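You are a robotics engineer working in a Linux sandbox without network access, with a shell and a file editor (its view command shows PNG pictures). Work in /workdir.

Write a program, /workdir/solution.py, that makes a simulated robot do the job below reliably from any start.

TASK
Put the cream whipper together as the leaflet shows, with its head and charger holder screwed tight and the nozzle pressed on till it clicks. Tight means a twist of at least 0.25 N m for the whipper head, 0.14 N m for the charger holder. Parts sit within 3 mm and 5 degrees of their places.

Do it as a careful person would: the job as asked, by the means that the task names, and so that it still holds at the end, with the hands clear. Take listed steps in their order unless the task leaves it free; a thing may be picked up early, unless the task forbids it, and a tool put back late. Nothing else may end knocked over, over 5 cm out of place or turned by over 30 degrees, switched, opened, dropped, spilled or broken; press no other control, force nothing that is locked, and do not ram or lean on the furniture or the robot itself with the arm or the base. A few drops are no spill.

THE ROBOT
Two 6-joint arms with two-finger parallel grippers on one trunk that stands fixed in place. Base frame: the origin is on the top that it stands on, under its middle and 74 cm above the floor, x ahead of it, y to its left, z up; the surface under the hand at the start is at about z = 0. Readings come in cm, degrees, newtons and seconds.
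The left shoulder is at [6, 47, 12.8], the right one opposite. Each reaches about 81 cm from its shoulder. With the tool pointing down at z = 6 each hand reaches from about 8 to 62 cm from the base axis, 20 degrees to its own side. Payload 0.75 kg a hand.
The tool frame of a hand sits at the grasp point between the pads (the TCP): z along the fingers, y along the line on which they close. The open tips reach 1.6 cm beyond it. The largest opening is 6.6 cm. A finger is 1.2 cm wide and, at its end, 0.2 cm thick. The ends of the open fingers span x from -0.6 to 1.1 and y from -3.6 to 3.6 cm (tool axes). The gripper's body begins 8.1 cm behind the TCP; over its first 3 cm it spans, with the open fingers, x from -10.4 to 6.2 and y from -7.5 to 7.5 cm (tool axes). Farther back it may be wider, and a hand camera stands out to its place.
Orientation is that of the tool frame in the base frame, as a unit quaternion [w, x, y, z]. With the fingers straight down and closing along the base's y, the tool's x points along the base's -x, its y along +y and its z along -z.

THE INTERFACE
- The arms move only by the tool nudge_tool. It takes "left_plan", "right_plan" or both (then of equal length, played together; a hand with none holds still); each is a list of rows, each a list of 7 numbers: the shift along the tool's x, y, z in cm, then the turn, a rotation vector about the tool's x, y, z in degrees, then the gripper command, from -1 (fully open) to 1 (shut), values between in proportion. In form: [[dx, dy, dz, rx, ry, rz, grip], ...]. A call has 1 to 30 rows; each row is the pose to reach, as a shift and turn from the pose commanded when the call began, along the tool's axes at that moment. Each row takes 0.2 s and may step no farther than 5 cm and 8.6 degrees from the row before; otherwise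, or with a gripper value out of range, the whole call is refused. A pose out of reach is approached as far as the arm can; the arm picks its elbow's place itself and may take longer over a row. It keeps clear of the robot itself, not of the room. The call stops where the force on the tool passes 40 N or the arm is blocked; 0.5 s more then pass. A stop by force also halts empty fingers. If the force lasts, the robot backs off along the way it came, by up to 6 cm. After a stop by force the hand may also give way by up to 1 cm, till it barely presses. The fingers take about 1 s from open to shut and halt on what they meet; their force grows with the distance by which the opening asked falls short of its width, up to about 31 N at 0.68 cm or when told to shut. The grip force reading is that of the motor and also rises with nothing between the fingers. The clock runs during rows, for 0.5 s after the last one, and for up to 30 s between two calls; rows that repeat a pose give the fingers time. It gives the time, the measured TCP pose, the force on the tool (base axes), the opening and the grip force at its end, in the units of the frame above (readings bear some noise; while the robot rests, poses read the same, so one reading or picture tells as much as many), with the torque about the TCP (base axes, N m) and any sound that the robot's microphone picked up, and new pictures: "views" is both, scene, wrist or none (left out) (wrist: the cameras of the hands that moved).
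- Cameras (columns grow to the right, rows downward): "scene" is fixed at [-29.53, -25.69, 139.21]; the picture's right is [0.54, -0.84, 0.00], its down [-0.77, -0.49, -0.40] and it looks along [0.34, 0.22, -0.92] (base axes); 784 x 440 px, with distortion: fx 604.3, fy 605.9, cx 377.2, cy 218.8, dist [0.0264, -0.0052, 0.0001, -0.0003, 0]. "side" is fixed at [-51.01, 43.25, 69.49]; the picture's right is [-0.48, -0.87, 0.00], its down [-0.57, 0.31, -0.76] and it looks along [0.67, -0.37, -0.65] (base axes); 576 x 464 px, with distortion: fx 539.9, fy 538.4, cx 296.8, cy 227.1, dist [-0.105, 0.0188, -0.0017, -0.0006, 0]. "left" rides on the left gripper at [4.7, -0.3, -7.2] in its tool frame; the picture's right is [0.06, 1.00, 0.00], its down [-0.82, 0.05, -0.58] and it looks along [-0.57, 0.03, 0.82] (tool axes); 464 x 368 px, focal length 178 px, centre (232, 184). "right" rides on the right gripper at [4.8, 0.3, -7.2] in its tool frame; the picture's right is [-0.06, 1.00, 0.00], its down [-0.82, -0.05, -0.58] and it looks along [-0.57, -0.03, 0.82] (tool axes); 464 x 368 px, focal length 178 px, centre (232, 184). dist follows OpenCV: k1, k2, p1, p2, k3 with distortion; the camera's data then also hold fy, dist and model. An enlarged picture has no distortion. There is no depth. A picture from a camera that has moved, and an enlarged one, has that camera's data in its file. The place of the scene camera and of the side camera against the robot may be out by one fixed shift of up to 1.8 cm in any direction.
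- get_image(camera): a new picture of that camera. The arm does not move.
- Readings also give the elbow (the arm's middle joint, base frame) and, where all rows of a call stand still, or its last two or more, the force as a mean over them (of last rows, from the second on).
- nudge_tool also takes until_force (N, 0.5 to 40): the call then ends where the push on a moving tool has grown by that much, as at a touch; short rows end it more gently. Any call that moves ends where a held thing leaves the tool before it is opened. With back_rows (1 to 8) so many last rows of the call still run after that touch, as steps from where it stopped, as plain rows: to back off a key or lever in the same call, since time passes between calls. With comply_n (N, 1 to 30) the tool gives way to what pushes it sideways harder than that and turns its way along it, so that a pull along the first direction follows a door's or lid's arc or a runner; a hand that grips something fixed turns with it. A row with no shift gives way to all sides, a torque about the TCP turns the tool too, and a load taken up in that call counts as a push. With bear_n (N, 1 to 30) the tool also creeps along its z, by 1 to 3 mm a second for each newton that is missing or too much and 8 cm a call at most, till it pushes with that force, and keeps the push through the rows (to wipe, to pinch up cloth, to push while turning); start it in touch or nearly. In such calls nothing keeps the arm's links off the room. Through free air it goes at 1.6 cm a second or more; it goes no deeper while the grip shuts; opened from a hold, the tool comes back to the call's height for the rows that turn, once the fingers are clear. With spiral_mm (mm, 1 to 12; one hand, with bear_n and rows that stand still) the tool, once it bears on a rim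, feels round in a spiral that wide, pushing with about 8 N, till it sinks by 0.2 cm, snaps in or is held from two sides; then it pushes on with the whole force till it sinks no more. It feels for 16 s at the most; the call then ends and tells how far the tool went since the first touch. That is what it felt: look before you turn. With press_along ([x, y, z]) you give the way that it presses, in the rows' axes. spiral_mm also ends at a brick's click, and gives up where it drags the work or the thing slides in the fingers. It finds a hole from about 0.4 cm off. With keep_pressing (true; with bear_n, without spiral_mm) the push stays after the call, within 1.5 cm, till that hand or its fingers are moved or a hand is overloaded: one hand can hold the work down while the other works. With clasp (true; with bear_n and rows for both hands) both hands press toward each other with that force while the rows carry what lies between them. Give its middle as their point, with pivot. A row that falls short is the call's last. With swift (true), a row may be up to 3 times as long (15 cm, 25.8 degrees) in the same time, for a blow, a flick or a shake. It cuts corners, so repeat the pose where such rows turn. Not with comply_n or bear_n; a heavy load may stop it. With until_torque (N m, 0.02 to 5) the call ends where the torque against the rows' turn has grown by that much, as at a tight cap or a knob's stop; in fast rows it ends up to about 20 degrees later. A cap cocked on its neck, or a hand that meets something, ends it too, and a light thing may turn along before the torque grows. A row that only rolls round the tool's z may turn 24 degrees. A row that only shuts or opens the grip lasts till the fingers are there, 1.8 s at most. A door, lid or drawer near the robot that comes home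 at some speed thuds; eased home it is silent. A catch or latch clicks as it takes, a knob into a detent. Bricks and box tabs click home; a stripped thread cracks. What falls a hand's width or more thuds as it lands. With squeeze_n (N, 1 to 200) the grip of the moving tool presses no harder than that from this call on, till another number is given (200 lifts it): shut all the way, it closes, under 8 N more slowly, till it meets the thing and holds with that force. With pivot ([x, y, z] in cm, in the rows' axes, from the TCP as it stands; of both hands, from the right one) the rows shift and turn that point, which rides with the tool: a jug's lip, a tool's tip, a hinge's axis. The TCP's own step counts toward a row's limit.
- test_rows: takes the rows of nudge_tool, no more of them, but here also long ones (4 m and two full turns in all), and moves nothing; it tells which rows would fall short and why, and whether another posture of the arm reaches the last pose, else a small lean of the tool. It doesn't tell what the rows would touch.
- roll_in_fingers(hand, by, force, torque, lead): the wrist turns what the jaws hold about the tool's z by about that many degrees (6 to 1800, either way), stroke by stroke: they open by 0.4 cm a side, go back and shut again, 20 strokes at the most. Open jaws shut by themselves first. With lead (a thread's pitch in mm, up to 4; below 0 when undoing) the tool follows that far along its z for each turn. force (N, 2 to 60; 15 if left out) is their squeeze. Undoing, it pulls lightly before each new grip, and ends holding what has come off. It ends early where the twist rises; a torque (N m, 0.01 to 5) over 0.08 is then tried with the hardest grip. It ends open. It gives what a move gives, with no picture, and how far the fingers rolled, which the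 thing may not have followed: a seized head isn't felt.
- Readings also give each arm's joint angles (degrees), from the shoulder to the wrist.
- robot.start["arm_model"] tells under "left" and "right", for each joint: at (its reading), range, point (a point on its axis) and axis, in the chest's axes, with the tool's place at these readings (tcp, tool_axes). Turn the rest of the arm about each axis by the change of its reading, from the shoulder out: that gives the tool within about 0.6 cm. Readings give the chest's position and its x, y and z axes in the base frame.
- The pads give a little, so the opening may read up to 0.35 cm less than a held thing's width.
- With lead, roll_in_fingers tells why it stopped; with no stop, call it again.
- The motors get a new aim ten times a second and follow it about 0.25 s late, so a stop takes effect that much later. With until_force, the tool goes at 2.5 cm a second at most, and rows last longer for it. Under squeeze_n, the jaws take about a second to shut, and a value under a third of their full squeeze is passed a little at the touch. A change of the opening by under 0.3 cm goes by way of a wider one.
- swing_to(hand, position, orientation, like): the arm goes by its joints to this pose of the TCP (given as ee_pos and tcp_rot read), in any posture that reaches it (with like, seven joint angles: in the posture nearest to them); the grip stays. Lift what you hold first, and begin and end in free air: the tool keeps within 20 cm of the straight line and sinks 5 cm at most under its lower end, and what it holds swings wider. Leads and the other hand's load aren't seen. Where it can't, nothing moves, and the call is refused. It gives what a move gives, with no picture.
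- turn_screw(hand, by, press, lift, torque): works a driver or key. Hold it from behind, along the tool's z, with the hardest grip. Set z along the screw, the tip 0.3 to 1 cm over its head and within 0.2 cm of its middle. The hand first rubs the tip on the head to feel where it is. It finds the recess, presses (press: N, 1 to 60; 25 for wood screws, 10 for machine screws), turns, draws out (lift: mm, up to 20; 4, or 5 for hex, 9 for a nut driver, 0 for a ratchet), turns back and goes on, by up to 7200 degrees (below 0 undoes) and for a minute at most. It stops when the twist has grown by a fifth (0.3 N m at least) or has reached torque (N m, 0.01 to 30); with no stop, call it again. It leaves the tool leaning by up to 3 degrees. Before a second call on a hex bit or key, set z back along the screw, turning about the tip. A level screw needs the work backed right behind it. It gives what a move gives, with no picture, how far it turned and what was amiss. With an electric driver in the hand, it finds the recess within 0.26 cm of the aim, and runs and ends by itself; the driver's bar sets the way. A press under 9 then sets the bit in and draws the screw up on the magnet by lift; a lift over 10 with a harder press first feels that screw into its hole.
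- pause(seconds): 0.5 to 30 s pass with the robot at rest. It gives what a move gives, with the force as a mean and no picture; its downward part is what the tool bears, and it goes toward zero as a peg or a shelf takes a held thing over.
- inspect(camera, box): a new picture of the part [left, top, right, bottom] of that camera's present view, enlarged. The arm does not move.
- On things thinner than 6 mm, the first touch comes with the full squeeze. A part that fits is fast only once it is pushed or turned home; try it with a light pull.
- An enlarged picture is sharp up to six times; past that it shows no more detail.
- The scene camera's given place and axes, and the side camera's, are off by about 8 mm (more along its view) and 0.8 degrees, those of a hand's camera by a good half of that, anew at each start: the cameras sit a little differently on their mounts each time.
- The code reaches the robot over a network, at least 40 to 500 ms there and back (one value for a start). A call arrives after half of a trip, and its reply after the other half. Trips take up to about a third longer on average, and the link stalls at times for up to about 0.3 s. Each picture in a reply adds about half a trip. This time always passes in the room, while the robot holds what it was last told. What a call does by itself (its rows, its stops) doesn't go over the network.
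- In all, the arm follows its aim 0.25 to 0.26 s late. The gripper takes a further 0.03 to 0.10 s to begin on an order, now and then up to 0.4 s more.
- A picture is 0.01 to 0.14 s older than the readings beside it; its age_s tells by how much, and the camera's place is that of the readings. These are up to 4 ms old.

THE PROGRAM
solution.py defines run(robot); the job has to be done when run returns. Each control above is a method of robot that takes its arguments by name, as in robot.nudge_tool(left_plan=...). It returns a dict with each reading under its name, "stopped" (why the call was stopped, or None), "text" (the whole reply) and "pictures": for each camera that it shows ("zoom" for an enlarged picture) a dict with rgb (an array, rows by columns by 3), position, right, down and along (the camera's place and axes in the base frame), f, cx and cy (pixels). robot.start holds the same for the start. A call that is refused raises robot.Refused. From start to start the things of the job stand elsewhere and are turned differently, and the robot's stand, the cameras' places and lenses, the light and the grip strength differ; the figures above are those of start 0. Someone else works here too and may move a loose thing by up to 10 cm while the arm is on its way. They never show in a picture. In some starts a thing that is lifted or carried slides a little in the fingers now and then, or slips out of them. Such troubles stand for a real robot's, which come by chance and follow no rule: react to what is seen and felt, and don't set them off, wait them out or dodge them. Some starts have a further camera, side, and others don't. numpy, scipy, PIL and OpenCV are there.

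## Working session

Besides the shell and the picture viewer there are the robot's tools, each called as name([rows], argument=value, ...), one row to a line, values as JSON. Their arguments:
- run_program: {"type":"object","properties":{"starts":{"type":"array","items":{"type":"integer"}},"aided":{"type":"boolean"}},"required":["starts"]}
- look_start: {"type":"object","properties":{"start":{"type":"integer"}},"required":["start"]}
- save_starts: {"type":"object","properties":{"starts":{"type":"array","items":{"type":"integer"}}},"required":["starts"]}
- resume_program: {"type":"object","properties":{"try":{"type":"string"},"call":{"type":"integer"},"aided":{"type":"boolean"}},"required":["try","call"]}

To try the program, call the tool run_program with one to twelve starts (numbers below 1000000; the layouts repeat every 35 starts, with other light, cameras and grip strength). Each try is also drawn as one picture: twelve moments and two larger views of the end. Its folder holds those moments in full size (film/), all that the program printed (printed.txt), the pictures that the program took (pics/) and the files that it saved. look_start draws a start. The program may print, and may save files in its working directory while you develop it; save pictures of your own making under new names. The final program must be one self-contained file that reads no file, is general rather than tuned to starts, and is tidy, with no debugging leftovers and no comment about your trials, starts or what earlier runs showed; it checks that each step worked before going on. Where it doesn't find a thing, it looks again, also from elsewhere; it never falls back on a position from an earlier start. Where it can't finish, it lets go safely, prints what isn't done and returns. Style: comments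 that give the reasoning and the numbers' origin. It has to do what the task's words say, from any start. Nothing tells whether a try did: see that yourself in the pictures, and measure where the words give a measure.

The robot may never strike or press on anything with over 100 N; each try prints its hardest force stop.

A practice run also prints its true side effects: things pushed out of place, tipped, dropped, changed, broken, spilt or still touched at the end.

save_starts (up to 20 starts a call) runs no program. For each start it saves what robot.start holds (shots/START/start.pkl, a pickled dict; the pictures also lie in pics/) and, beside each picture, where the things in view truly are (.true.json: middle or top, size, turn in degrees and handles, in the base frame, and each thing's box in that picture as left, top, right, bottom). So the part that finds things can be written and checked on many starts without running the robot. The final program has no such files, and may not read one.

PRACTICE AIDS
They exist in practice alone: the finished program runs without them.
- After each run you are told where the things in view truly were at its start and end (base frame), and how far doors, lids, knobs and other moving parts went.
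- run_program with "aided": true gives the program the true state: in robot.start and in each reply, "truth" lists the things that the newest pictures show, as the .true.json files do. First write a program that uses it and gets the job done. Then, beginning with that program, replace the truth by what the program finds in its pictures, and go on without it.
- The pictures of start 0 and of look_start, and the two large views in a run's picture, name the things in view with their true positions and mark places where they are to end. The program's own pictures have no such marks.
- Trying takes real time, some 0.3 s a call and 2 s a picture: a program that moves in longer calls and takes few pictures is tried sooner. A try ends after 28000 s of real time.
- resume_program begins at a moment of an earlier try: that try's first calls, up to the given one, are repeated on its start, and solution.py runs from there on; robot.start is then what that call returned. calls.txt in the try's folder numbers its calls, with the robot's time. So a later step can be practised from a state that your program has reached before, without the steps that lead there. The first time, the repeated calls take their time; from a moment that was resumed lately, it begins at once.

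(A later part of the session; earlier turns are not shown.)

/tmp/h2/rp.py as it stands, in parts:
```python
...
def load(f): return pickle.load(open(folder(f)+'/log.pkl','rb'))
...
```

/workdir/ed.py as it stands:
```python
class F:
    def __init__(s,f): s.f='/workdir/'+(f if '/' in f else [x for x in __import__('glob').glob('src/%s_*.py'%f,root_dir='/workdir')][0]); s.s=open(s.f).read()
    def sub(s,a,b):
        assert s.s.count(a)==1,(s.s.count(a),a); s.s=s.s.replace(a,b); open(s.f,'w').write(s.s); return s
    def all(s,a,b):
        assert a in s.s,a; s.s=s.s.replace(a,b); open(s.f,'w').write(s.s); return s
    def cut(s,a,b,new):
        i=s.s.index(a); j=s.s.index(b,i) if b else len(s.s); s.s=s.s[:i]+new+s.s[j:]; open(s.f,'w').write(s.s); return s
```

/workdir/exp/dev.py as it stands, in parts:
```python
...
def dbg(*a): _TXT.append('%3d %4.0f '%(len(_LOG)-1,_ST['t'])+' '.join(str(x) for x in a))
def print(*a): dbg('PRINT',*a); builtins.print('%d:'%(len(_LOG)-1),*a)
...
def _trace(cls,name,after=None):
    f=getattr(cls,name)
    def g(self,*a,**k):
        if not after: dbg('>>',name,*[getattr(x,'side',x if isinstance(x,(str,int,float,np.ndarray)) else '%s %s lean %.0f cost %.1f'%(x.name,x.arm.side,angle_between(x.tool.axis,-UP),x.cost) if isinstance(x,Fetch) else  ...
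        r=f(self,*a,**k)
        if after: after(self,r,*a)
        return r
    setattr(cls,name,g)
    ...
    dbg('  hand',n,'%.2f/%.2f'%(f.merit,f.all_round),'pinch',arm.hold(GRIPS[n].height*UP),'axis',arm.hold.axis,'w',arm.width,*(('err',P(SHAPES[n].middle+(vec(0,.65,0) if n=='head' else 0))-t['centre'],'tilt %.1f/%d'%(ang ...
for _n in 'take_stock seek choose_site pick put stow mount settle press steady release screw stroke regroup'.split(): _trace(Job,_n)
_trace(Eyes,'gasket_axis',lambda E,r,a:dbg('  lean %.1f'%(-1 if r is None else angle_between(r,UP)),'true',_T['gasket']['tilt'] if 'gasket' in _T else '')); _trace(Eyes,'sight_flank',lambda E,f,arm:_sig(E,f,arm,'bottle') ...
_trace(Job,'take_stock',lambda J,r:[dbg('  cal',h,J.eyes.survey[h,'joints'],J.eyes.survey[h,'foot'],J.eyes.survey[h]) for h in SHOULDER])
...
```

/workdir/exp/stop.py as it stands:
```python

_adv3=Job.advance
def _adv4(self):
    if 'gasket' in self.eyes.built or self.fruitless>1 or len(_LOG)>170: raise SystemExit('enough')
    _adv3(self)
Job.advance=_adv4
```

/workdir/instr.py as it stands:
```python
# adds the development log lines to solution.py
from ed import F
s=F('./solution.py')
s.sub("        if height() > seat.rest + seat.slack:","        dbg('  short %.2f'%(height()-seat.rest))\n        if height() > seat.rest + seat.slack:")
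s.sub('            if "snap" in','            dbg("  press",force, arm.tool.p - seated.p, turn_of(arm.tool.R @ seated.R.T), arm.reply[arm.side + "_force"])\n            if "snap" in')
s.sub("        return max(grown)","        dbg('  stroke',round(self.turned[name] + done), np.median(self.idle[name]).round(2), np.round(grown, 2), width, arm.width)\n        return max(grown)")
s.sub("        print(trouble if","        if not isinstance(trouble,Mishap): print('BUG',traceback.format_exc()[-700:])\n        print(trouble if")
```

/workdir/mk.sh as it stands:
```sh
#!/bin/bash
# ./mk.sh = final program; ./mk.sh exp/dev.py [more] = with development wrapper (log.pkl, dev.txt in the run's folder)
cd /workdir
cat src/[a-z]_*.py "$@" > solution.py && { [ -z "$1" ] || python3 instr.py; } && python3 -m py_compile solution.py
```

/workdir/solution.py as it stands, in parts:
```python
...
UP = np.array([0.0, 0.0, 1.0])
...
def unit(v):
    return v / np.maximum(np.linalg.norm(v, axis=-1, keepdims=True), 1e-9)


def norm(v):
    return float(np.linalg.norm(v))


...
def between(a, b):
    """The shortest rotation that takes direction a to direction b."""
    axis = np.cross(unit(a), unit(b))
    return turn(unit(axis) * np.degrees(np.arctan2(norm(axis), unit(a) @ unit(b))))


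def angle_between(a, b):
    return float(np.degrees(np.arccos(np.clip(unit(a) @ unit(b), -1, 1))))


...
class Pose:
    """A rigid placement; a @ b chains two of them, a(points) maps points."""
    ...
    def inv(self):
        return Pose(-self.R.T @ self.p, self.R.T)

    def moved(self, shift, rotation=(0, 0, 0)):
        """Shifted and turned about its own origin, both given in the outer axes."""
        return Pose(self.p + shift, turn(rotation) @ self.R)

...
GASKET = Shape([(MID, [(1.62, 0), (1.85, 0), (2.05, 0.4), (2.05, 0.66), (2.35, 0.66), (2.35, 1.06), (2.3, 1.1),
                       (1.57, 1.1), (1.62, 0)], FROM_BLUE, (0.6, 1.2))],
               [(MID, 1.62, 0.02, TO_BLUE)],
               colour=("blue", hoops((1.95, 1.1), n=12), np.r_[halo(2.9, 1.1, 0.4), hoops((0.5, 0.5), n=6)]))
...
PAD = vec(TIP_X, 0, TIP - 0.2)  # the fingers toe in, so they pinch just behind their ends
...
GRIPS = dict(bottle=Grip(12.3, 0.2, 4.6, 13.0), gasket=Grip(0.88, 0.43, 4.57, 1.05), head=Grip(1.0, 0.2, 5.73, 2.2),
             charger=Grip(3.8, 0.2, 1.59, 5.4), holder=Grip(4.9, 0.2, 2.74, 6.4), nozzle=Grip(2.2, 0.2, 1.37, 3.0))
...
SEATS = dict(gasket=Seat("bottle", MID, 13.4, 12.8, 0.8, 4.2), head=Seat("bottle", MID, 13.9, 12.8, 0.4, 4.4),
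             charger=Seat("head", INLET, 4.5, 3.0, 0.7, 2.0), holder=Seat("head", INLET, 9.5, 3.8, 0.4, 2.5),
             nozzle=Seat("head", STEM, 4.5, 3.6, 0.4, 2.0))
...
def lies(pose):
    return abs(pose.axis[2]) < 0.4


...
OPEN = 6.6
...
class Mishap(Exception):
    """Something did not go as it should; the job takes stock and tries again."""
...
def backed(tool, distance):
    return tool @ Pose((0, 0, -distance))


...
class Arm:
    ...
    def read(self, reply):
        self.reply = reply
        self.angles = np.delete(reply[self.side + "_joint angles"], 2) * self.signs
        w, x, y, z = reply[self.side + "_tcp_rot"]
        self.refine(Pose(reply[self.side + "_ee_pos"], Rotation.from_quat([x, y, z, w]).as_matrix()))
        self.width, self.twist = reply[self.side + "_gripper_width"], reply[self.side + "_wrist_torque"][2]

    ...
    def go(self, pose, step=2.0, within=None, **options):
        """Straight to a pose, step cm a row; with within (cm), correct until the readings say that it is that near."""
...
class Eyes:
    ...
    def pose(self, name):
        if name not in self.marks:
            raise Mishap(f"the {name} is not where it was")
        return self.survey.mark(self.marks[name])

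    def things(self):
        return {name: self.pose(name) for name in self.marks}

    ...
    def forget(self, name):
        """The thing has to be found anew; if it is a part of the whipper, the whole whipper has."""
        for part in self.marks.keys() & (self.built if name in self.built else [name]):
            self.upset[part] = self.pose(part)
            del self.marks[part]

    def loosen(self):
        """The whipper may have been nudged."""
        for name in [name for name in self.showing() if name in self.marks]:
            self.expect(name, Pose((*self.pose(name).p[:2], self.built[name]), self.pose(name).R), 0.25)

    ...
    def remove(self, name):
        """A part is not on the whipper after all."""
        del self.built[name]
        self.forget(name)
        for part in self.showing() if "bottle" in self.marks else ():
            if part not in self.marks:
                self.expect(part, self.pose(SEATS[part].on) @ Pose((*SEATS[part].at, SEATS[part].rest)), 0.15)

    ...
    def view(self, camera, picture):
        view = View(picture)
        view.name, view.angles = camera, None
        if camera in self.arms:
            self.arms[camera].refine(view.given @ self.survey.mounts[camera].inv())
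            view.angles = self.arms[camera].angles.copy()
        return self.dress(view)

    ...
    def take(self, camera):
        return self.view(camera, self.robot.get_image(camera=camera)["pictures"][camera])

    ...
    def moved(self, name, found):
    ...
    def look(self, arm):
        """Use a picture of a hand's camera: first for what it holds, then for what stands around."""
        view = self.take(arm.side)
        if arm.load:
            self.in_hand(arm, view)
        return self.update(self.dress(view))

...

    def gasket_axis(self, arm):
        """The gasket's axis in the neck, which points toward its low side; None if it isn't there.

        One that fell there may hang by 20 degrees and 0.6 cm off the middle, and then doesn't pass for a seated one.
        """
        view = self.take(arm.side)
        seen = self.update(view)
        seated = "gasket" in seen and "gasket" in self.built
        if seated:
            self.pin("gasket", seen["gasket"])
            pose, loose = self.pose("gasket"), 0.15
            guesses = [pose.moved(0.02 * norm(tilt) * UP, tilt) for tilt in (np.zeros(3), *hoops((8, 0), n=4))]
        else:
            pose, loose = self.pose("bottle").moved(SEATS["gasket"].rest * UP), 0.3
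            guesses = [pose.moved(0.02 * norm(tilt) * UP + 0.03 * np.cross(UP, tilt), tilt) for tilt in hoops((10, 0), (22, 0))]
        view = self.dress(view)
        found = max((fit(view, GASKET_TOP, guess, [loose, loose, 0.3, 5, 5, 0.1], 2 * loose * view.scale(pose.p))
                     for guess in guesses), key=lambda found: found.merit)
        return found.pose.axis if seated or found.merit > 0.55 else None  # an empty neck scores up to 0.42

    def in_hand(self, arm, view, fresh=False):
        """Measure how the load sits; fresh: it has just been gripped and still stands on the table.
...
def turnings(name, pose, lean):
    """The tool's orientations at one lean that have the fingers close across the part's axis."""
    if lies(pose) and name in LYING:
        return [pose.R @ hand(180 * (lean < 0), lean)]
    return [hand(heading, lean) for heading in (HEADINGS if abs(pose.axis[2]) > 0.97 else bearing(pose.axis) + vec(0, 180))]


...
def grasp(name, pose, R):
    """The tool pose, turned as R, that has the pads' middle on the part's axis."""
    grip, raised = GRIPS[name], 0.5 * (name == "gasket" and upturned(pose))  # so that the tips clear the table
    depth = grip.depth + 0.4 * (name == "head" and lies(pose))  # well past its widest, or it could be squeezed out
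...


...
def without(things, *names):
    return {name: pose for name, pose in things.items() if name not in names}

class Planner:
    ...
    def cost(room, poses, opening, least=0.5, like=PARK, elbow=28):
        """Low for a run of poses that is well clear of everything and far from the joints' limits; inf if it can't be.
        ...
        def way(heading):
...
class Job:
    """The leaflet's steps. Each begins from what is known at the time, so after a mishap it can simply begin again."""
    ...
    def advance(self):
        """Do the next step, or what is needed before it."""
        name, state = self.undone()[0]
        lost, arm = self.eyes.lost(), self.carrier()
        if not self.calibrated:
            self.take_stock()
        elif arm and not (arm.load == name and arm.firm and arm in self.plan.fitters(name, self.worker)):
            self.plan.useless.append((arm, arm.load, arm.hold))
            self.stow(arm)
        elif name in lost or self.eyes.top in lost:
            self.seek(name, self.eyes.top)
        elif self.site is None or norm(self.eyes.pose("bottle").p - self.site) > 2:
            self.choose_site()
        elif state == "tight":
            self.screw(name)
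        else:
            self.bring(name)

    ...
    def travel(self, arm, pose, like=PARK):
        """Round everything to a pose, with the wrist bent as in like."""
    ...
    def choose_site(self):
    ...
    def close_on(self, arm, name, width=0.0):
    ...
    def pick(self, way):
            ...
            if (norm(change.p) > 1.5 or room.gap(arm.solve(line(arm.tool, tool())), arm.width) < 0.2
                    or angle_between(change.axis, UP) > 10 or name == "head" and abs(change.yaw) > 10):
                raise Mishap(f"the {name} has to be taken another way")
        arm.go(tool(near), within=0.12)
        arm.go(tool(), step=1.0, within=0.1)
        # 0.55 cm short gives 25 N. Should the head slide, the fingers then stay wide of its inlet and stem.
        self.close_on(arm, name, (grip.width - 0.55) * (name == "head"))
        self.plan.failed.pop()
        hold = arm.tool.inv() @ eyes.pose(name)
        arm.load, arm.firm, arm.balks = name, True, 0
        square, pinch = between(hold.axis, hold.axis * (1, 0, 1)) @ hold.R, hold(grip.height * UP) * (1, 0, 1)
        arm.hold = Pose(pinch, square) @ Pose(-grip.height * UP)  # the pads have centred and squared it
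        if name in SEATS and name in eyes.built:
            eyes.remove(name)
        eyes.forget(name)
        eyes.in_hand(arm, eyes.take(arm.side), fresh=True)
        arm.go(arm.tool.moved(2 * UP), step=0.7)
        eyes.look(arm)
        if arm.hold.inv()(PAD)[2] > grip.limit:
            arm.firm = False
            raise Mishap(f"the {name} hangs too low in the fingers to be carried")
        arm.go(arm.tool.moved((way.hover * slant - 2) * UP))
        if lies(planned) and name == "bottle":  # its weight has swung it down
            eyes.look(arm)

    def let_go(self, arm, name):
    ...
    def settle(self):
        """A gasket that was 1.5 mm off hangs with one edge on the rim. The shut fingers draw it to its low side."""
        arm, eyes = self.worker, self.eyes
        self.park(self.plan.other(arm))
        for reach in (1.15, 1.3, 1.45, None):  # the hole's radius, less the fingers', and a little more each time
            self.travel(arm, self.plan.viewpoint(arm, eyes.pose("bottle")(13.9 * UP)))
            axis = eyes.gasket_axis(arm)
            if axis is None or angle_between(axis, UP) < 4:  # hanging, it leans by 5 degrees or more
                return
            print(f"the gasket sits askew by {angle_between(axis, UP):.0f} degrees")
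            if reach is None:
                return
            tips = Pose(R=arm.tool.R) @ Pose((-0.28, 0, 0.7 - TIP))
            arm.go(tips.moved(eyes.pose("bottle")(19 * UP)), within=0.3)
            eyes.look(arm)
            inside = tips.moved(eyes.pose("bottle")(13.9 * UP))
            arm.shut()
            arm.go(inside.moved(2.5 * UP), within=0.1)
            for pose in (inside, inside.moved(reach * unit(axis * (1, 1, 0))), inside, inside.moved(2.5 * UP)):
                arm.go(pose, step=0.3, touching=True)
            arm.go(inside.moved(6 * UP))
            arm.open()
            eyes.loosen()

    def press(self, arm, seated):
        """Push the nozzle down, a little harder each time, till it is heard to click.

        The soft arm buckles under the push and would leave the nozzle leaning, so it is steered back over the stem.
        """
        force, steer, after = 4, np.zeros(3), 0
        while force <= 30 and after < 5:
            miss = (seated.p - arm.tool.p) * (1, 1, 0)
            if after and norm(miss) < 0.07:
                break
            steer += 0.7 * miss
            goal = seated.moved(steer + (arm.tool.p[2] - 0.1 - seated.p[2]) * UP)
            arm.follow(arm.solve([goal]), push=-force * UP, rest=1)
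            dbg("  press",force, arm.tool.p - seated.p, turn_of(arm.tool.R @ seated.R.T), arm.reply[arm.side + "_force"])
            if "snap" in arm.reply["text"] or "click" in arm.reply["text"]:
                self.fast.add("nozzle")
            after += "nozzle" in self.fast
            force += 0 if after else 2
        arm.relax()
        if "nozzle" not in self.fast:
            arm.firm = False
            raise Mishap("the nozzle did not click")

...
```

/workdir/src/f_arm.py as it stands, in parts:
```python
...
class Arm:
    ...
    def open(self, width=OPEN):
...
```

```bash
cd /workdir; cut -c1-170 runs/048_start28/dev.txt | head -34; echo; cut -c1-190 runs/049_start28/dev.txt | head -42; python3 - <<'E'
import pickle,cv2,numpy as np
L=pickle.load(open('runs/048_start28/log.pkl','rb'))
ims=[]
for i,(n,k,r) in enumerate(L):
    t=[t for t in r.get('truth',[]) if 'gasket' in t['name']]
    if 'time' in r and 10<i<40: print(i,r['right_ee_pos'],r['right_force'],r['right_gripper_width'],t and (t[0]['centre'],t[0]['tilt']))
    if n=='get_image' and k['camera']=='right' and i>9: ims.append(cv2.imdecode(r['pictures']['right']['rgb'],1)[60:300,110:360,::-1])
cv2.imwrite('v/m.png',cv2.resize(np.hstack(ims[:5]),None,fx=1.2,fy=1.2))
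E
```

```text
  3  160 ADVANCE ('gasket', 'in')
  3  160 >> seek gasket bottle
  6  169   view scene blo:0.68 cha:0.83[-0.47  0.05] bot:0.36[-0.4   0.16] hol:0.77[-0.55  0.25] noz:0.33[-0.54  0.17] hea:0.60[-0.51  0.27]y0 LOST ['gasket']
  7  169   view scene blo:0.80 cha:0.75[-0.47  0.07] bot:0.68[-0.43  0.2 ] hol:0.94[-0.56  0.23] noz:0.58[-0.55  0.18] hea:0.73[-0.52  0.26]y0 LOST ['gasket']
  8  169   view side blo:0.69 cha:0.81[-0.44  0.1 ] hol:0.70[-0.56  0.29] noz:0.33[-0.55  0.22] hea:0.47[-0.51  0.3 ]y0 LOST ['gasket']
  8  169 >> settle
 11  187   view right blo:0.75[-0.49  0.15] cha:0.88[-0.45  0.1 ] bot:0.41[-0.42  0.22] noz:0.55[-0.55  0.21] hea:0.60[-0.52  0.27]y0 LOST ['gasket']
 11  187   lean 26.2 true 28
 11  187 PRINT the gasket sits askew by 26 degrees
 13  190   view right cha:0.86[-0.45  0.1 ] bot:0.37[-0.42  0.21] noz:0.53[-0.54  0.2 ] hea:0.52[-0.52  0.25]y0 LOST ['gasket']
 18  200   TRUE gasket at [18.5 -5.4 13.8] moved [-0.1 -0.4  0. ] tilt 22
 19  201   TRUE gasket at [18.6 -5.2 13.7] moved [ 0.1  0.2 -0.1] tilt 18
 24  209   view right blo:0.73[-0.46  0.18] cha:0.88[-0.43  0.11] bot:0.38[-0.44  0.19] noz:0.57[-0.53  0.22] hea:0.61[-0.5   0.27]y0 LOST ['gasket']
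 24  209   lean 17.2 true 18
 24  209 PRINT the gasket sits askew by 17 degrees
 26  212   view right cha:0.86[-0.43  0.11] bot:0.34[-0.44  0.2 ] noz:0.51[-0.53  0.22] hea:0.52[-0.5   0.27]y0 LOST ['gasket']
 32  223   TRUE gasket at [18.5 -5.5 13.9] moved [-0.1 -0.3  0.2] tilt 23
 33  225   TRUE gasket at [18.6 -5.2 13.7] moved [ 0.1  0.3 -0.2] tilt 18
 38  232   view right blo:0.75[-0.46  0.18] cha:0.87[-0.43  0.11] bot:0.38[-0.43  0.19] noz:0.53[-0.53  0.22] hea:0.57[-0.51  0.27]y0 LOST ['gasket']
 38  232   lean 17.6 true 18
 38  232 PRINT the gasket sits askew by 18 degrees
 40  235   view right cha:0.86[-0.43  0.11] bot:0.32[-0.44  0.19] noz:0.47[-0.53  0.22] hea:0.50[-0.51  0.27]y-0 LOST ['gasket']
 45  245   TRUE gasket at [18.5 -5.7 13.8] moved [-0.1 -0.5  0.1] tilt 19
 46  247   TRUE gasket at [18.5 -5.2 13.7] moved [ 0.   0.5 -0.1] tilt 17
 51  254   view right blo:0.74[-0.48  0.2 ] cha:0.89[-0.46  0.11] bot:0.36[-0.35  0.18] noz:0.51[-0.56  0.22] hea:0.58[-0.54  0.26]y-0 LOST ['gasket']
 51  254   lean 16.3 true 17
 51  254 PRINT the gasket sits askew by 16 degrees
 54  267   view right blo:0.70[-0.47  0.19] cha:0.79[-0.45  0.12] LOST ['gasket']
 56  272   view right blo:0.72[-0.45  0.19] bot:0.51[-0.38  0.19] LOST ['gasket']
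 58  278   view right blo:0.74[-0.44  0.18] cha:0.90[-0.43  0.12] bot:0.38[-0.4   0.21] hol:0.67[-0.54  0.22] noz:0.40[-0.54  0.2 ] LOST ['gasket']
 60  292   view right blo:0.72[-0.43  0.17] cha:0.78[-0.43  0.12] bot:0.51[-0.4   0.23] LOST ['gasket']
 62  299   view right blo:0.66[-0.43  0.17] cha:0.84[-0.43  0.12] bot:0.36[-0.38  0.25] hea:0.46[-0.54  0.21]y-0 LOST ['gasket']
 64  304 PRINT the gasket is in its seat
 64  304   view right blo:0.70[-0.44  0.17] cha:0.83[-0.43  0.12] bot:0.60[-0.39  0.23] gas:0.51[-0.39 -0.17] TILT17 

  2  150 ADVANCE ('gasket', 'in')
  2  150 >> seek gasket bottle
  6  161   view scene blo:0.69 cha:0.83[-0.45  0.03] bot:0.43[-0.37  0.14] hol:0.77[-0.54  0.27] noz:0.33[-0.52  0.17] hea:0.60[-0.49  0.28]y0 LOST ['gasket']
  7  161   view side blo:0.68 cha:0.80[-0.45  0.08] bot:0.50[-0.37  0.2 ] hol:0.70[-0.52  0.32] noz:0.32[-0.52  0.22] hea:0.47[-0.47  0.31]y0 LOST ['gasket']
  7  161 >> settle
 10  174   view right blo:0.73[-0.41  0.11] cha:0.88[-0.44  0.09] bot:0.59[-0.38  0.18] noz:0.54[-0.52  0.19] hea:0.61[-0.48  0.27]y0 LOST ['gasket']
 10  174   lean -1.0 true 42
 13  187   view right blo:0.69[-0.42  0.12] cha:0.79[-0.44  0.09] LOST ['gasket']
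 15  192   view right blo:0.72[-0.43  0.12] bot:0.60[-0.39  0.18] LOST ['gasket']
 17  198   view right blo:0.81[-0.42  0.13] cha:0.89[-0.45  0.1 ] bot:0.51[-0.4  0.2] hol:0.67[-0.52  0.27] noz:0.39[-0.53  0.2 ] hea:0.34[-0.49  0.26]y0 LOST ['gasket']
 19  204   view right cha:0.79[-0.45  0.11] bot:0.62[-0.4   0.21] hea:0.51[-0.49  0.26]y-0 LOST ['gasket']
 21  211   view right blo:0.65[-0.42  0.14] cha:0.83[-0.45  0.11] bot:0.60[-0.39  0.21] hol:0.80[-0.51  0.27] LOST ['gasket']
 23  215   view right blo:0.71[-0.43  0.15] cha:0.83[-0.45  0.12] bot:0.64[-0.4   0.22] LOST ['gasket']
 25  221   view right bot:0.62[-0.4   0.21] hol:0.69[-0.52  0.25] noz:0.45[-0.53  0.2 ] hea:0.48[-0.49  0.23]y-0 LOST ['gasket']
 30  242   view left hol:0.71[-0.57  0.28] hea:0.45[-0.53  0.27]y0 LOST ['gasket']
 32  250   view left blo:0.66[-0.46  0.18] bot:0.34[-0.45  0.26] noz:0.45[-0.59  0.23] hea:0.60[-0.55  0.27]y0 gas:0.78[-0.52 -0.08] TILT42 
 34  259 ADVANCE ('gasket', 'in')
 34  259 >> pick gasket left lean 30 cost 5.8
 38  285   view left bot:0.34[-0.44  0.25] hol:0.69[-0.59  0.3 ] noz:0.48[-0.58  0.23] hea:0.56[-0.54  0.27]y0 gas:0.59[-0.57 -0.08] TILT42 
 38  285   sight gasket 0.59 [-0.68 -0.07] TILT42 fit-mark [-0.01  0.04  0.38] tilt 0.6 true z [-0.6, 3.9]
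 44  292   view left bot:0.35[-0.44  0.26] noz:0.54[-0.57  0.24] 
 44  292 PRINT the gasket does not show where it should
 44  292 >> regroup
 47  296 ADVANCE ('gasket', 'in')
 47  296 >> seek gasket bottle
 50  304   view scene blo:0.68 cha:0.83[-0.47  0.16] bot:0.43[-0.43  0.26] hol:0.76[-0.57  0.28] noz:0.34[-0.56  0.24] hea:0.59[-0.53  0.26]y0 LOST ['gasket']
 51  304   view side blo:0.69 cha:0.81[-0.47  0.17] bot:0.45[-0.43  0.26] hol:0.61[-0.57  0.28] noz:0.35[-0.56  0.24] hea:0.50[-0.53  0.26]y0 LOST ['gasket']
 51  304 >> settle
 55  318   view right blo:0.74[-0.45  0.19] cha:0.87[-0.47  0.16] bot:0.58[-0.43  0.25] noz:0.56[-0.56  0.24] hea:0.61[-0.53  0.26]y0 LOST ['gasket']
 55  318   lean -1.0 true 42
 57  323   view right bot:0.63[-0.43  0.25] hol:0.78[-0.57  0.28] noz:0.47[-0.56  0.24] hea:0.48[-0.53  0.26]y0 LOST ['gasket']
 59  329   view right blo:0.61[-0.44  0.19] cha:0.78[-0.47  0.16] bot:0.57[-0.43  0.25] LOST ['gasket']
 61  337   view right blo:0.65[-0.44  0.19] cha:0.84[-0.47  0.16] bot:0.54[-0.42  0.25] LOST ['gasket']
 63  341   view right blo:0.75[-0.45  0.19] cha:0.87[-0.47  0.16] bot:0.52[-0.43  0.26] hol:0.66[-0.57  0.29] noz:0.36[-0.57  0.24] hea:0.31[-0.53  0.26]y0 LOST ['gasket']
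 65  348   view right blo:0.71[-0.45  0.19] cha:0.84[-0.47  0.16] bot:0.64[-0.43  0.26] LOST ['gasket']
 68  357   view right blo:0.72[-0.45  0.19] bot:0.56[-0.43  0.26] LOST ['gasket']
 70  363   view right blo:0.69[-0.45  0.19] cha:0.78[-0.47  0.17] LOST ['gasket']
 75  382   view left blo:0.60[-0.46  0.19] bot:0.33[-0.44  0.26] noz:0.42[-0.57  0.24] hea:0.60[-0.54  0.25]y0 gas:0.74[-0.48 -0.07] TILT42 
 77  392 ADVANCE ('gasket', 'in')
 77  392 >> pick gasket left lean 45 cost 6.2
 81  416   view left blo:0.45[-0.45  0.2 ] noz:0.44[-0.57  0.25] gas:0.37[-0.51 -0.05] TILT42 
 81  416   sight gasket 0.37 [-0.54  0.01] TILT42 fit-mark [-0.   -0.13 -0.08] tilt 0.4 true z [-0.6, 3.9]
12 [18.97, -5.02, 19.63] [-3.5, -11.5, -4.4] 3.98 ([18.6, -5.0, 13.8], 28)
14 [19.0, -4.97, 19.58] [-3.3, -9.7, -4.8] 0.0 ([18.6, -5.0, 13.8], 28)
15 [19.05, -4.85, 17.34] [0.8, 4.4, 4.8] 0.0 ([18.6, -5.0, 13.8], 28)
16 [19.03, -4.83, 17.17] [2.2, 4.7, 4.5] 0.0 ([18.6, -5.0, 13.8], 28)
17 [19.01, -4.82, 14.51] [1.3, 2.2, 4.8] 0.0 ([18.6, -5.0, 13.8], 28)
18 [18.86, -5.92, 14.38] [3.9, 14.1, 1.7] 0.0 ([18.5, -5.4, 13.8], 22)
19 [18.88, -4.86, 14.39] [-2.4, -10.3, -2.7] 0.0 ([18.6, -5.2, 13.7], 18)
20 [18.93, -4.83, 16.56] [0.5, 1.5, -5.6] 0.0 ([18.6, -5.2, 13.7], 18)
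21 [18.91, -4.66, 20.09] [0.2, 0.2, -5.8] 0.0 ([18.6, -5.2, 13.7], 18)
22 [18.92, -4.72, 20.23] [1.7, 6.1, -0.8] 6.58 ([18.6, -5.2, 13.7], 18)
23 [12.74, -4.74, 19.81] [2.0, 14.0, 3.2] 6.58 ([18.6, -5.2, 13.7], 18)
25 [18.95, -5.09, 19.82] [-3.0, -9.7, -4.4] 6.58 ([18.6, -5.2, 13.7], 18)
27 [18.98, -5.02, 19.87] [-1.7, -5.2, -2.9] 0.0 ([18.6, -5.2, 13.7], 18)
28 [18.8, -4.93, 17.33] [0.4, 1.0, 2.9] 0.0 ([18.6, -5.2, 13.7], 18)
29 [18.81, -4.94, 17.09] [-2.7, -10.8, -3.4] 0.0 ([18.6, -5.2, 13.7], 18)
30 [18.92, -4.92, 17.14] [-2.6, -10.2, -3.8] 0.0 ([18.6, -5.2, 13.7], 18)
31 [18.98, -4.75, 14.67] [0.4, 1.6, 4.1] 0.0 ([18.6, -5.2, 13.7], 18)
32 [19.08, -5.97, 14.55] [3.9, 13.0, 1.0] 0.0 ([18.5, -5.5, 13.9], 23)
33 [19.1, -4.86, 14.57] [-1.7, -10.6, -2.5] 0.0 ([18.6, -5.2, 13.7], 18)
34 [19.08, -4.86, 16.82] [1.0, 0.9, -6.2] 0.0 ([18.6, -5.2, 13.7], 18)
35 [19.04, -4.97, 20.32] [0.5, 0.8, -4.4] 0.0 ([18.6, -5.2, 13.7], 18)
36 [19.03, -4.99, 20.64] [-0.1, -0.8, -4.8] 6.6 ([18.6, -5.2, 13.7], 18)
37 [12.71, -4.66, 19.76] [1.8, 13.7, 3.9] 6.6 ([18.6, -5.2, 13.7], 18)
39 [19.02, -5.0, 19.75] [-3.1, -10.6, -5.3] 6.6 ([18.6, -5.2, 13.7], 18)
```

View /workdir/v/m.png

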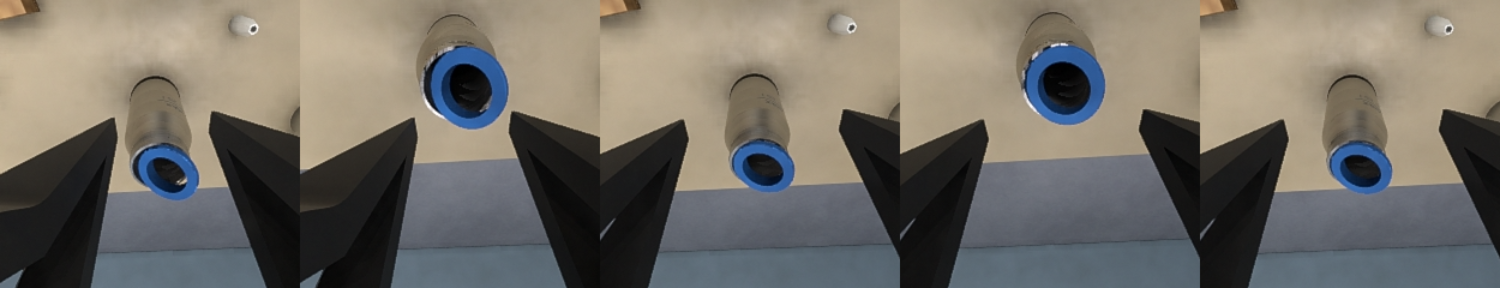

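```bash
cd /workdir && python3 - <<'E'
from ed import F
F('h').sub('''    def gasket_axis(self, arm):
        """The gasket's axis in the neck, which points toward its low side; None if it isn't there.
''','''    def gasket_in_neck(self, arm):
        """The gasket's pose in the neck, where its axis points toward its low side; None if it isn't there.
''')
F('h').sub('''        return found.pose.axis if seated or found.merit > 0.55 else None  # an empty neck scores up to 0.42
''','''        if not seated and found.merit < 0.55:  # an empty neck scores up to 0.42
            return None
        # Its distance hardly shows, but its middle rises by 0.018 cm with each degree of tilt.
        middle = found.pose(GASKET.middle)
        ray, rise = middle - view.pose.p, 0.018 * angle_between(found.pose.axis, UP)
        return found.pose.moved(ray / ray[2] * (pose(GASKET.middle)[2] + rise - middle[2]))
''')
F('j').sub('''            axis = eyes.gasket_axis(arm)
            if axis is None or angle_between(axis, UP) < 4:  # hanging, it leans by 5 degrees or more
                return
            print(f"the gasket sits askew by {angle_between(axis, UP):.0f} degrees")
            if reach is None:
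                return
''','''            gasket = eyes.gasket_in_neck(arm)
            tilt = angle_between(gasket.axis, UP) if gasket else 0
            if tilt < 4:  # hanging, it leans by 5 degrees or more
                return
            print(f"the gasket sits askew by {tilt:.0f} degrees")
            if tilt > 14.5:  # its low edge is then wedged under the rim
                return self.lift_out(arm, gasket)
            if reach is None:
                return
''')
F('j').sub("inside.moved(reach * unit(axis * (1, 1, 0)))","inside.moved(reach * unit(gasket.axis * (1, 1, 0)))")
F('j').sub('''    def press(self, arm''','''    def lift_out(self, arm, gasket):
        """Take the tilted gasket by the two sides that stand clear of the rim, so that it can be set in anew."""
        room = self.plan.room(arm, without(self.eyes.things(), "bottle", "gasket"))
        tool = min((grasp("gasket", gasket, R).moved(0.1 * UP) for R in turnings("gasket", gasket, 0)),
                   key=lambda tool: self.plan.cost(room, [backed(tool, 5), tool], OPEN))
        self.travel(arm, backed(tool, 5))
        arm.open()
        arm.go(backed(tool, 2), within=0.12)
        arm.go(tool, step=1.0, within=0.1)
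        self.close_on(arm, "gasket")
        self.take_up(arm, "gasket", gasket)
        arm.go(arm.tool.moved(2 * UP))
        self.eyes.loosen()

    def press(self, arm''')
F('j').sub('''        hold = arm.tool.inv() @ eyes.pose(name)
        arm.load, arm.firm, arm.balks = name, True, 0
        square, pinch = between(hold.axis, hold.axis * (1, 0, 1)) @ hold.R, hold(grip.height * UP) * (1, 0, 1)
        arm.hold = Pose(pinch, square) @ Pose(-grip.height * UP)  # the pads have centred and squared it
        if name in SEATS and name in eyes.built:
            eyes.remove(name)
        eyes.forget(name)
        eyes.in_hand(arm, eyes.take(arm.side), fresh=True)
        arm.go(arm.tool.moved(2 * UP), step=0.7)
        eyes.look(arm)
        if arm.hold.inv()(PAD)[2] > grip.limit:
            arm.firm = False
            raise Mishap(f"the {name} hangs too low in the fingers to be carried")
        arm.go(arm.tool.moved((way.hover * slant - 2) * UP))
        if lies(planned) and name == "bottle":  # its weight has swung it down
            eyes.look(arm)
''','''        self.take_up(arm, name, eyes.pose(name))
        arm.go(arm.tool.moved((way.hover * slant - 2) * UP))
        if lies(planned) and name == "bottle":  # its weight has swung it down
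            eyes.look(arm)

    def take_up(self, arm, name, pose):
        """Lift a part that has been gripped at a pose by 2 cm, and see that it has come along."""
        eyes, grip, hold = self.eyes, GRIPS[name], arm.tool.inv() @ pose
        arm.load, arm.firm, arm.balks = name, True, 0
        square, pinch = between(hold.axis, hold.axis * (1, 0, 1)) @ hold.R, hold(grip.height * UP) * (1, 0, 1)
        arm.hold = Pose(pinch, square) @ Pose(-grip.height * UP)  # the pads have centred and squared it
        if name in SEATS and name in eyes.built:
            eyes.remove(name)
        eyes.forget(name)
        eyes.in_hand(arm, eyes.take(arm.side), fresh=True)
        arm.go(arm.tool.moved(2 * UP), step=0.7)
        eyes.look(arm)
        if arm.hold.inv()(PAD)[2] > grip.limit:
            arm.firm = False
            raise Mishap(f"the {name} hangs too low in the fingers to be carried")
''')
F('j').sub('''        elif self.site is None or norm(''','''        elif name == "gasket" and not arm and norm(self.eyes.pose(name).p - self.eyes.pose("bottle").p) < 5.8:
            self.choose_site(away=12)  # their radii make 5.5 cm, so the gasket may lean on the bottle
        elif self.site is None or norm(''')
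s=open('exp/dev.py').read()
s=s.replace("_trace(Eyes,'gasket_axis',lambda E,r,a:dbg('  lean %.1f'%(-1 if r is None else angle_between(r,UP)),","_trace(Eyes,'gasket_in_neck',lambda E,r,a:dbg('  lean %.1f'%(-1 if r is None else angle_between(r.axis,UP)),r and r(GASKET.middle),").replace("mount settle","mount lift_out settle")
open('exp/dev.py','w').write(s)
open('exp/stop.py','w').write('''
_adv3=Job.advance
def _adv4(self):
    if 'gasket' in self.eyes.built or self.fruitless>1 or len(_LOG)>125: raise SystemExit('enough')
    _adv3(self)
Job.advance=_adv4
''')
E
./mk.sh; awk 'length>130' solution.py; ./mk.sh exp/dev.py exp/ck.py exp/stop.py; python3 -c "import solution"; grep -n "__len__\|__bool__" src/*.py
```

```text
src/b_vision.py:229:    def __len__(self):
```

resume_program(try="046_start28", call=42, aided=true)

```text
start 28: the program ran to its end; ended at 242 s after 39 calls; force stops 0; side effects: none; picture: runs/050_start28/film.png
truly, at the start (base frame, cm): whipper bottle middle [18.5, -5.6, 6.7], turned -124.0 degrees; whipper gasket middle [-8.9, -26.5, 0.6], turned -128.0 degrees; gas charger middle [14.6, -26.7, 3.3], turned -46.0 degrees; whipper head middle [22.8, 16.0, 2.2], turned -36.0 degrees; charger holder middle [5.8, 17.8, 3.6], turned 104.0 degrees; whipper nozzle middle [10.8, 3.4, 2.2], turned -43.0 degrees; charger block middle [6.0, -20.0, 1.6], turned 96.0 degrees
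truly, at the end (base frame, cm): whipper bottle middle [18.5, -5.6, 6.7], turned -124.0 degrees; whipper gasket middle [18.6, -5.6, 13.4], turned 96.0 degrees; gas charger middle [14.6, -26.7, 3.3], turned -46.0 degrees; whipper head middle [22.8, 16.0, 2.2], turned -36.0 degrees; charger holder middle [5.8, 17.8, 3.6], turned 104.0 degrees; whipper nozzle middle [10.8, 3.4, 2.2], turned -43.0 degrees; charger block middle [6.0, -20.0, 1.6], turned 96.0 degrees; leaflet middle [-21.0, 5.7, 13.3], turned 88.0 degrees
11: the gasket sits askew by 27 degrees
39: Traceback (most recent call last):
  File "solution.py", line 2646, in run
    try: _run(_Spy(robot))
         ~~~~^^^^^^^^^^^^^
  File "solution.py", line 2547, in run
    if not attempt(job.advance):
           ~~~~~~~^^^^^^^^^^^^^
  File "solution.py", line 2534, in attempt
    action(*arguments)
    ~~~~~~^^^^^^^^^^^^
  File "solution.py", line 2665, in _adv4
    if 'gasket' in self.eyes.built or self.fruitless>1 or len(_LOG)>125: raise SystemExit('enough')
                                                                         ^^^^^^^^^^^^^^^^^^^^^^^^^^
SystemExit: enough

cpu 11 calls 40 time 242
```

resume_program(try="047_start28", call=41, aided=true)

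```text
start 28: the program ran to its end; ended at 430 s after 126 calls; force stops 0; side effects: none; picture: runs/051_start28/film.png
truly, at the start (base frame, cm): whipper bottle middle [18.5, -5.6, 6.7], turned -124.0 degrees; whipper gasket middle [-8.9, -26.5, 0.6], turned -128.0 degrees; gas charger middle [14.6, -26.7, 3.3], turned -46.0 degrees; whipper head middle [22.8, 16.0, 2.2], turned -36.0 degrees; charger holder middle [5.8, 17.8, 3.6], turned 104.0 degrees; whipper nozzle middle [10.8, 3.4, 2.2], turned -43.0 degrees; charger block middle [6.0, -20.0, 1.6], turned 96.0 degrees
truly, at the end (base frame, cm): whipper bottle middle [26.7, -14.3, 6.7], turned -132.0 degrees; whipper gasket middle [26.6, -14.3, 13.4], turned 110.0 degrees; gas charger middle [14.6, -26.7, 3.3], turned -46.0 degrees; whipper head middle [22.8, 16.0, 2.2], turned -36.0 degrees; charger holder middle [5.8, 17.8, 3.6], turned 104.0 degrees; whipper nozzle middle [10.8, 3.4, 2.2], turned -43.0 degrees; charger block middle [6.0, -20.0, 1.6], turned 96.0 degrees
54: the left arm stopped (stopped in row 4 (left hand): the held thing left the tool; the commanded pose is now the measured one)
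60: the gasket has moved by 1.3 cm
86: the right arm builds the whipper at [ 26. -14.]
126: Traceback (most recent call last):
  File "solution.py", line 2646, in run
    try: _run(_Spy(robot))
         ~~~~^^^^^^^^^^^^^
  File "solution.py", line 2547, in run
    if not attempt(job.advance):
           ~~~~~~~^^^^^^^^^^^^^
  File "solution.py", line 2534, in attempt
    action(*arguments)
    ~~~~~~^^^^^^^^^^^^
  File "solution.py", line 2665, in _adv4
    if 'gasket' in self.eyes.built or self.fruitless>1 or len(_LOG)>125: raise SystemExit('enough')
                                                                         ^^^^^^^^^^^^^^^^^^^^^^^^^^
SystemExit: enough

cpu 61 calls 127 time 430
```

```bash
cd /workdir && ./mk.sh && awk 'length>130' solution.py | wc -l && python3 -c "import solution" && grep -c "truth\|pickle\|_LOG" solution.py; cp solution.py final_ctx12b.py; rm -rf src_ctx12b; cp -r src src_ctx12b
```

```text
0
0
```

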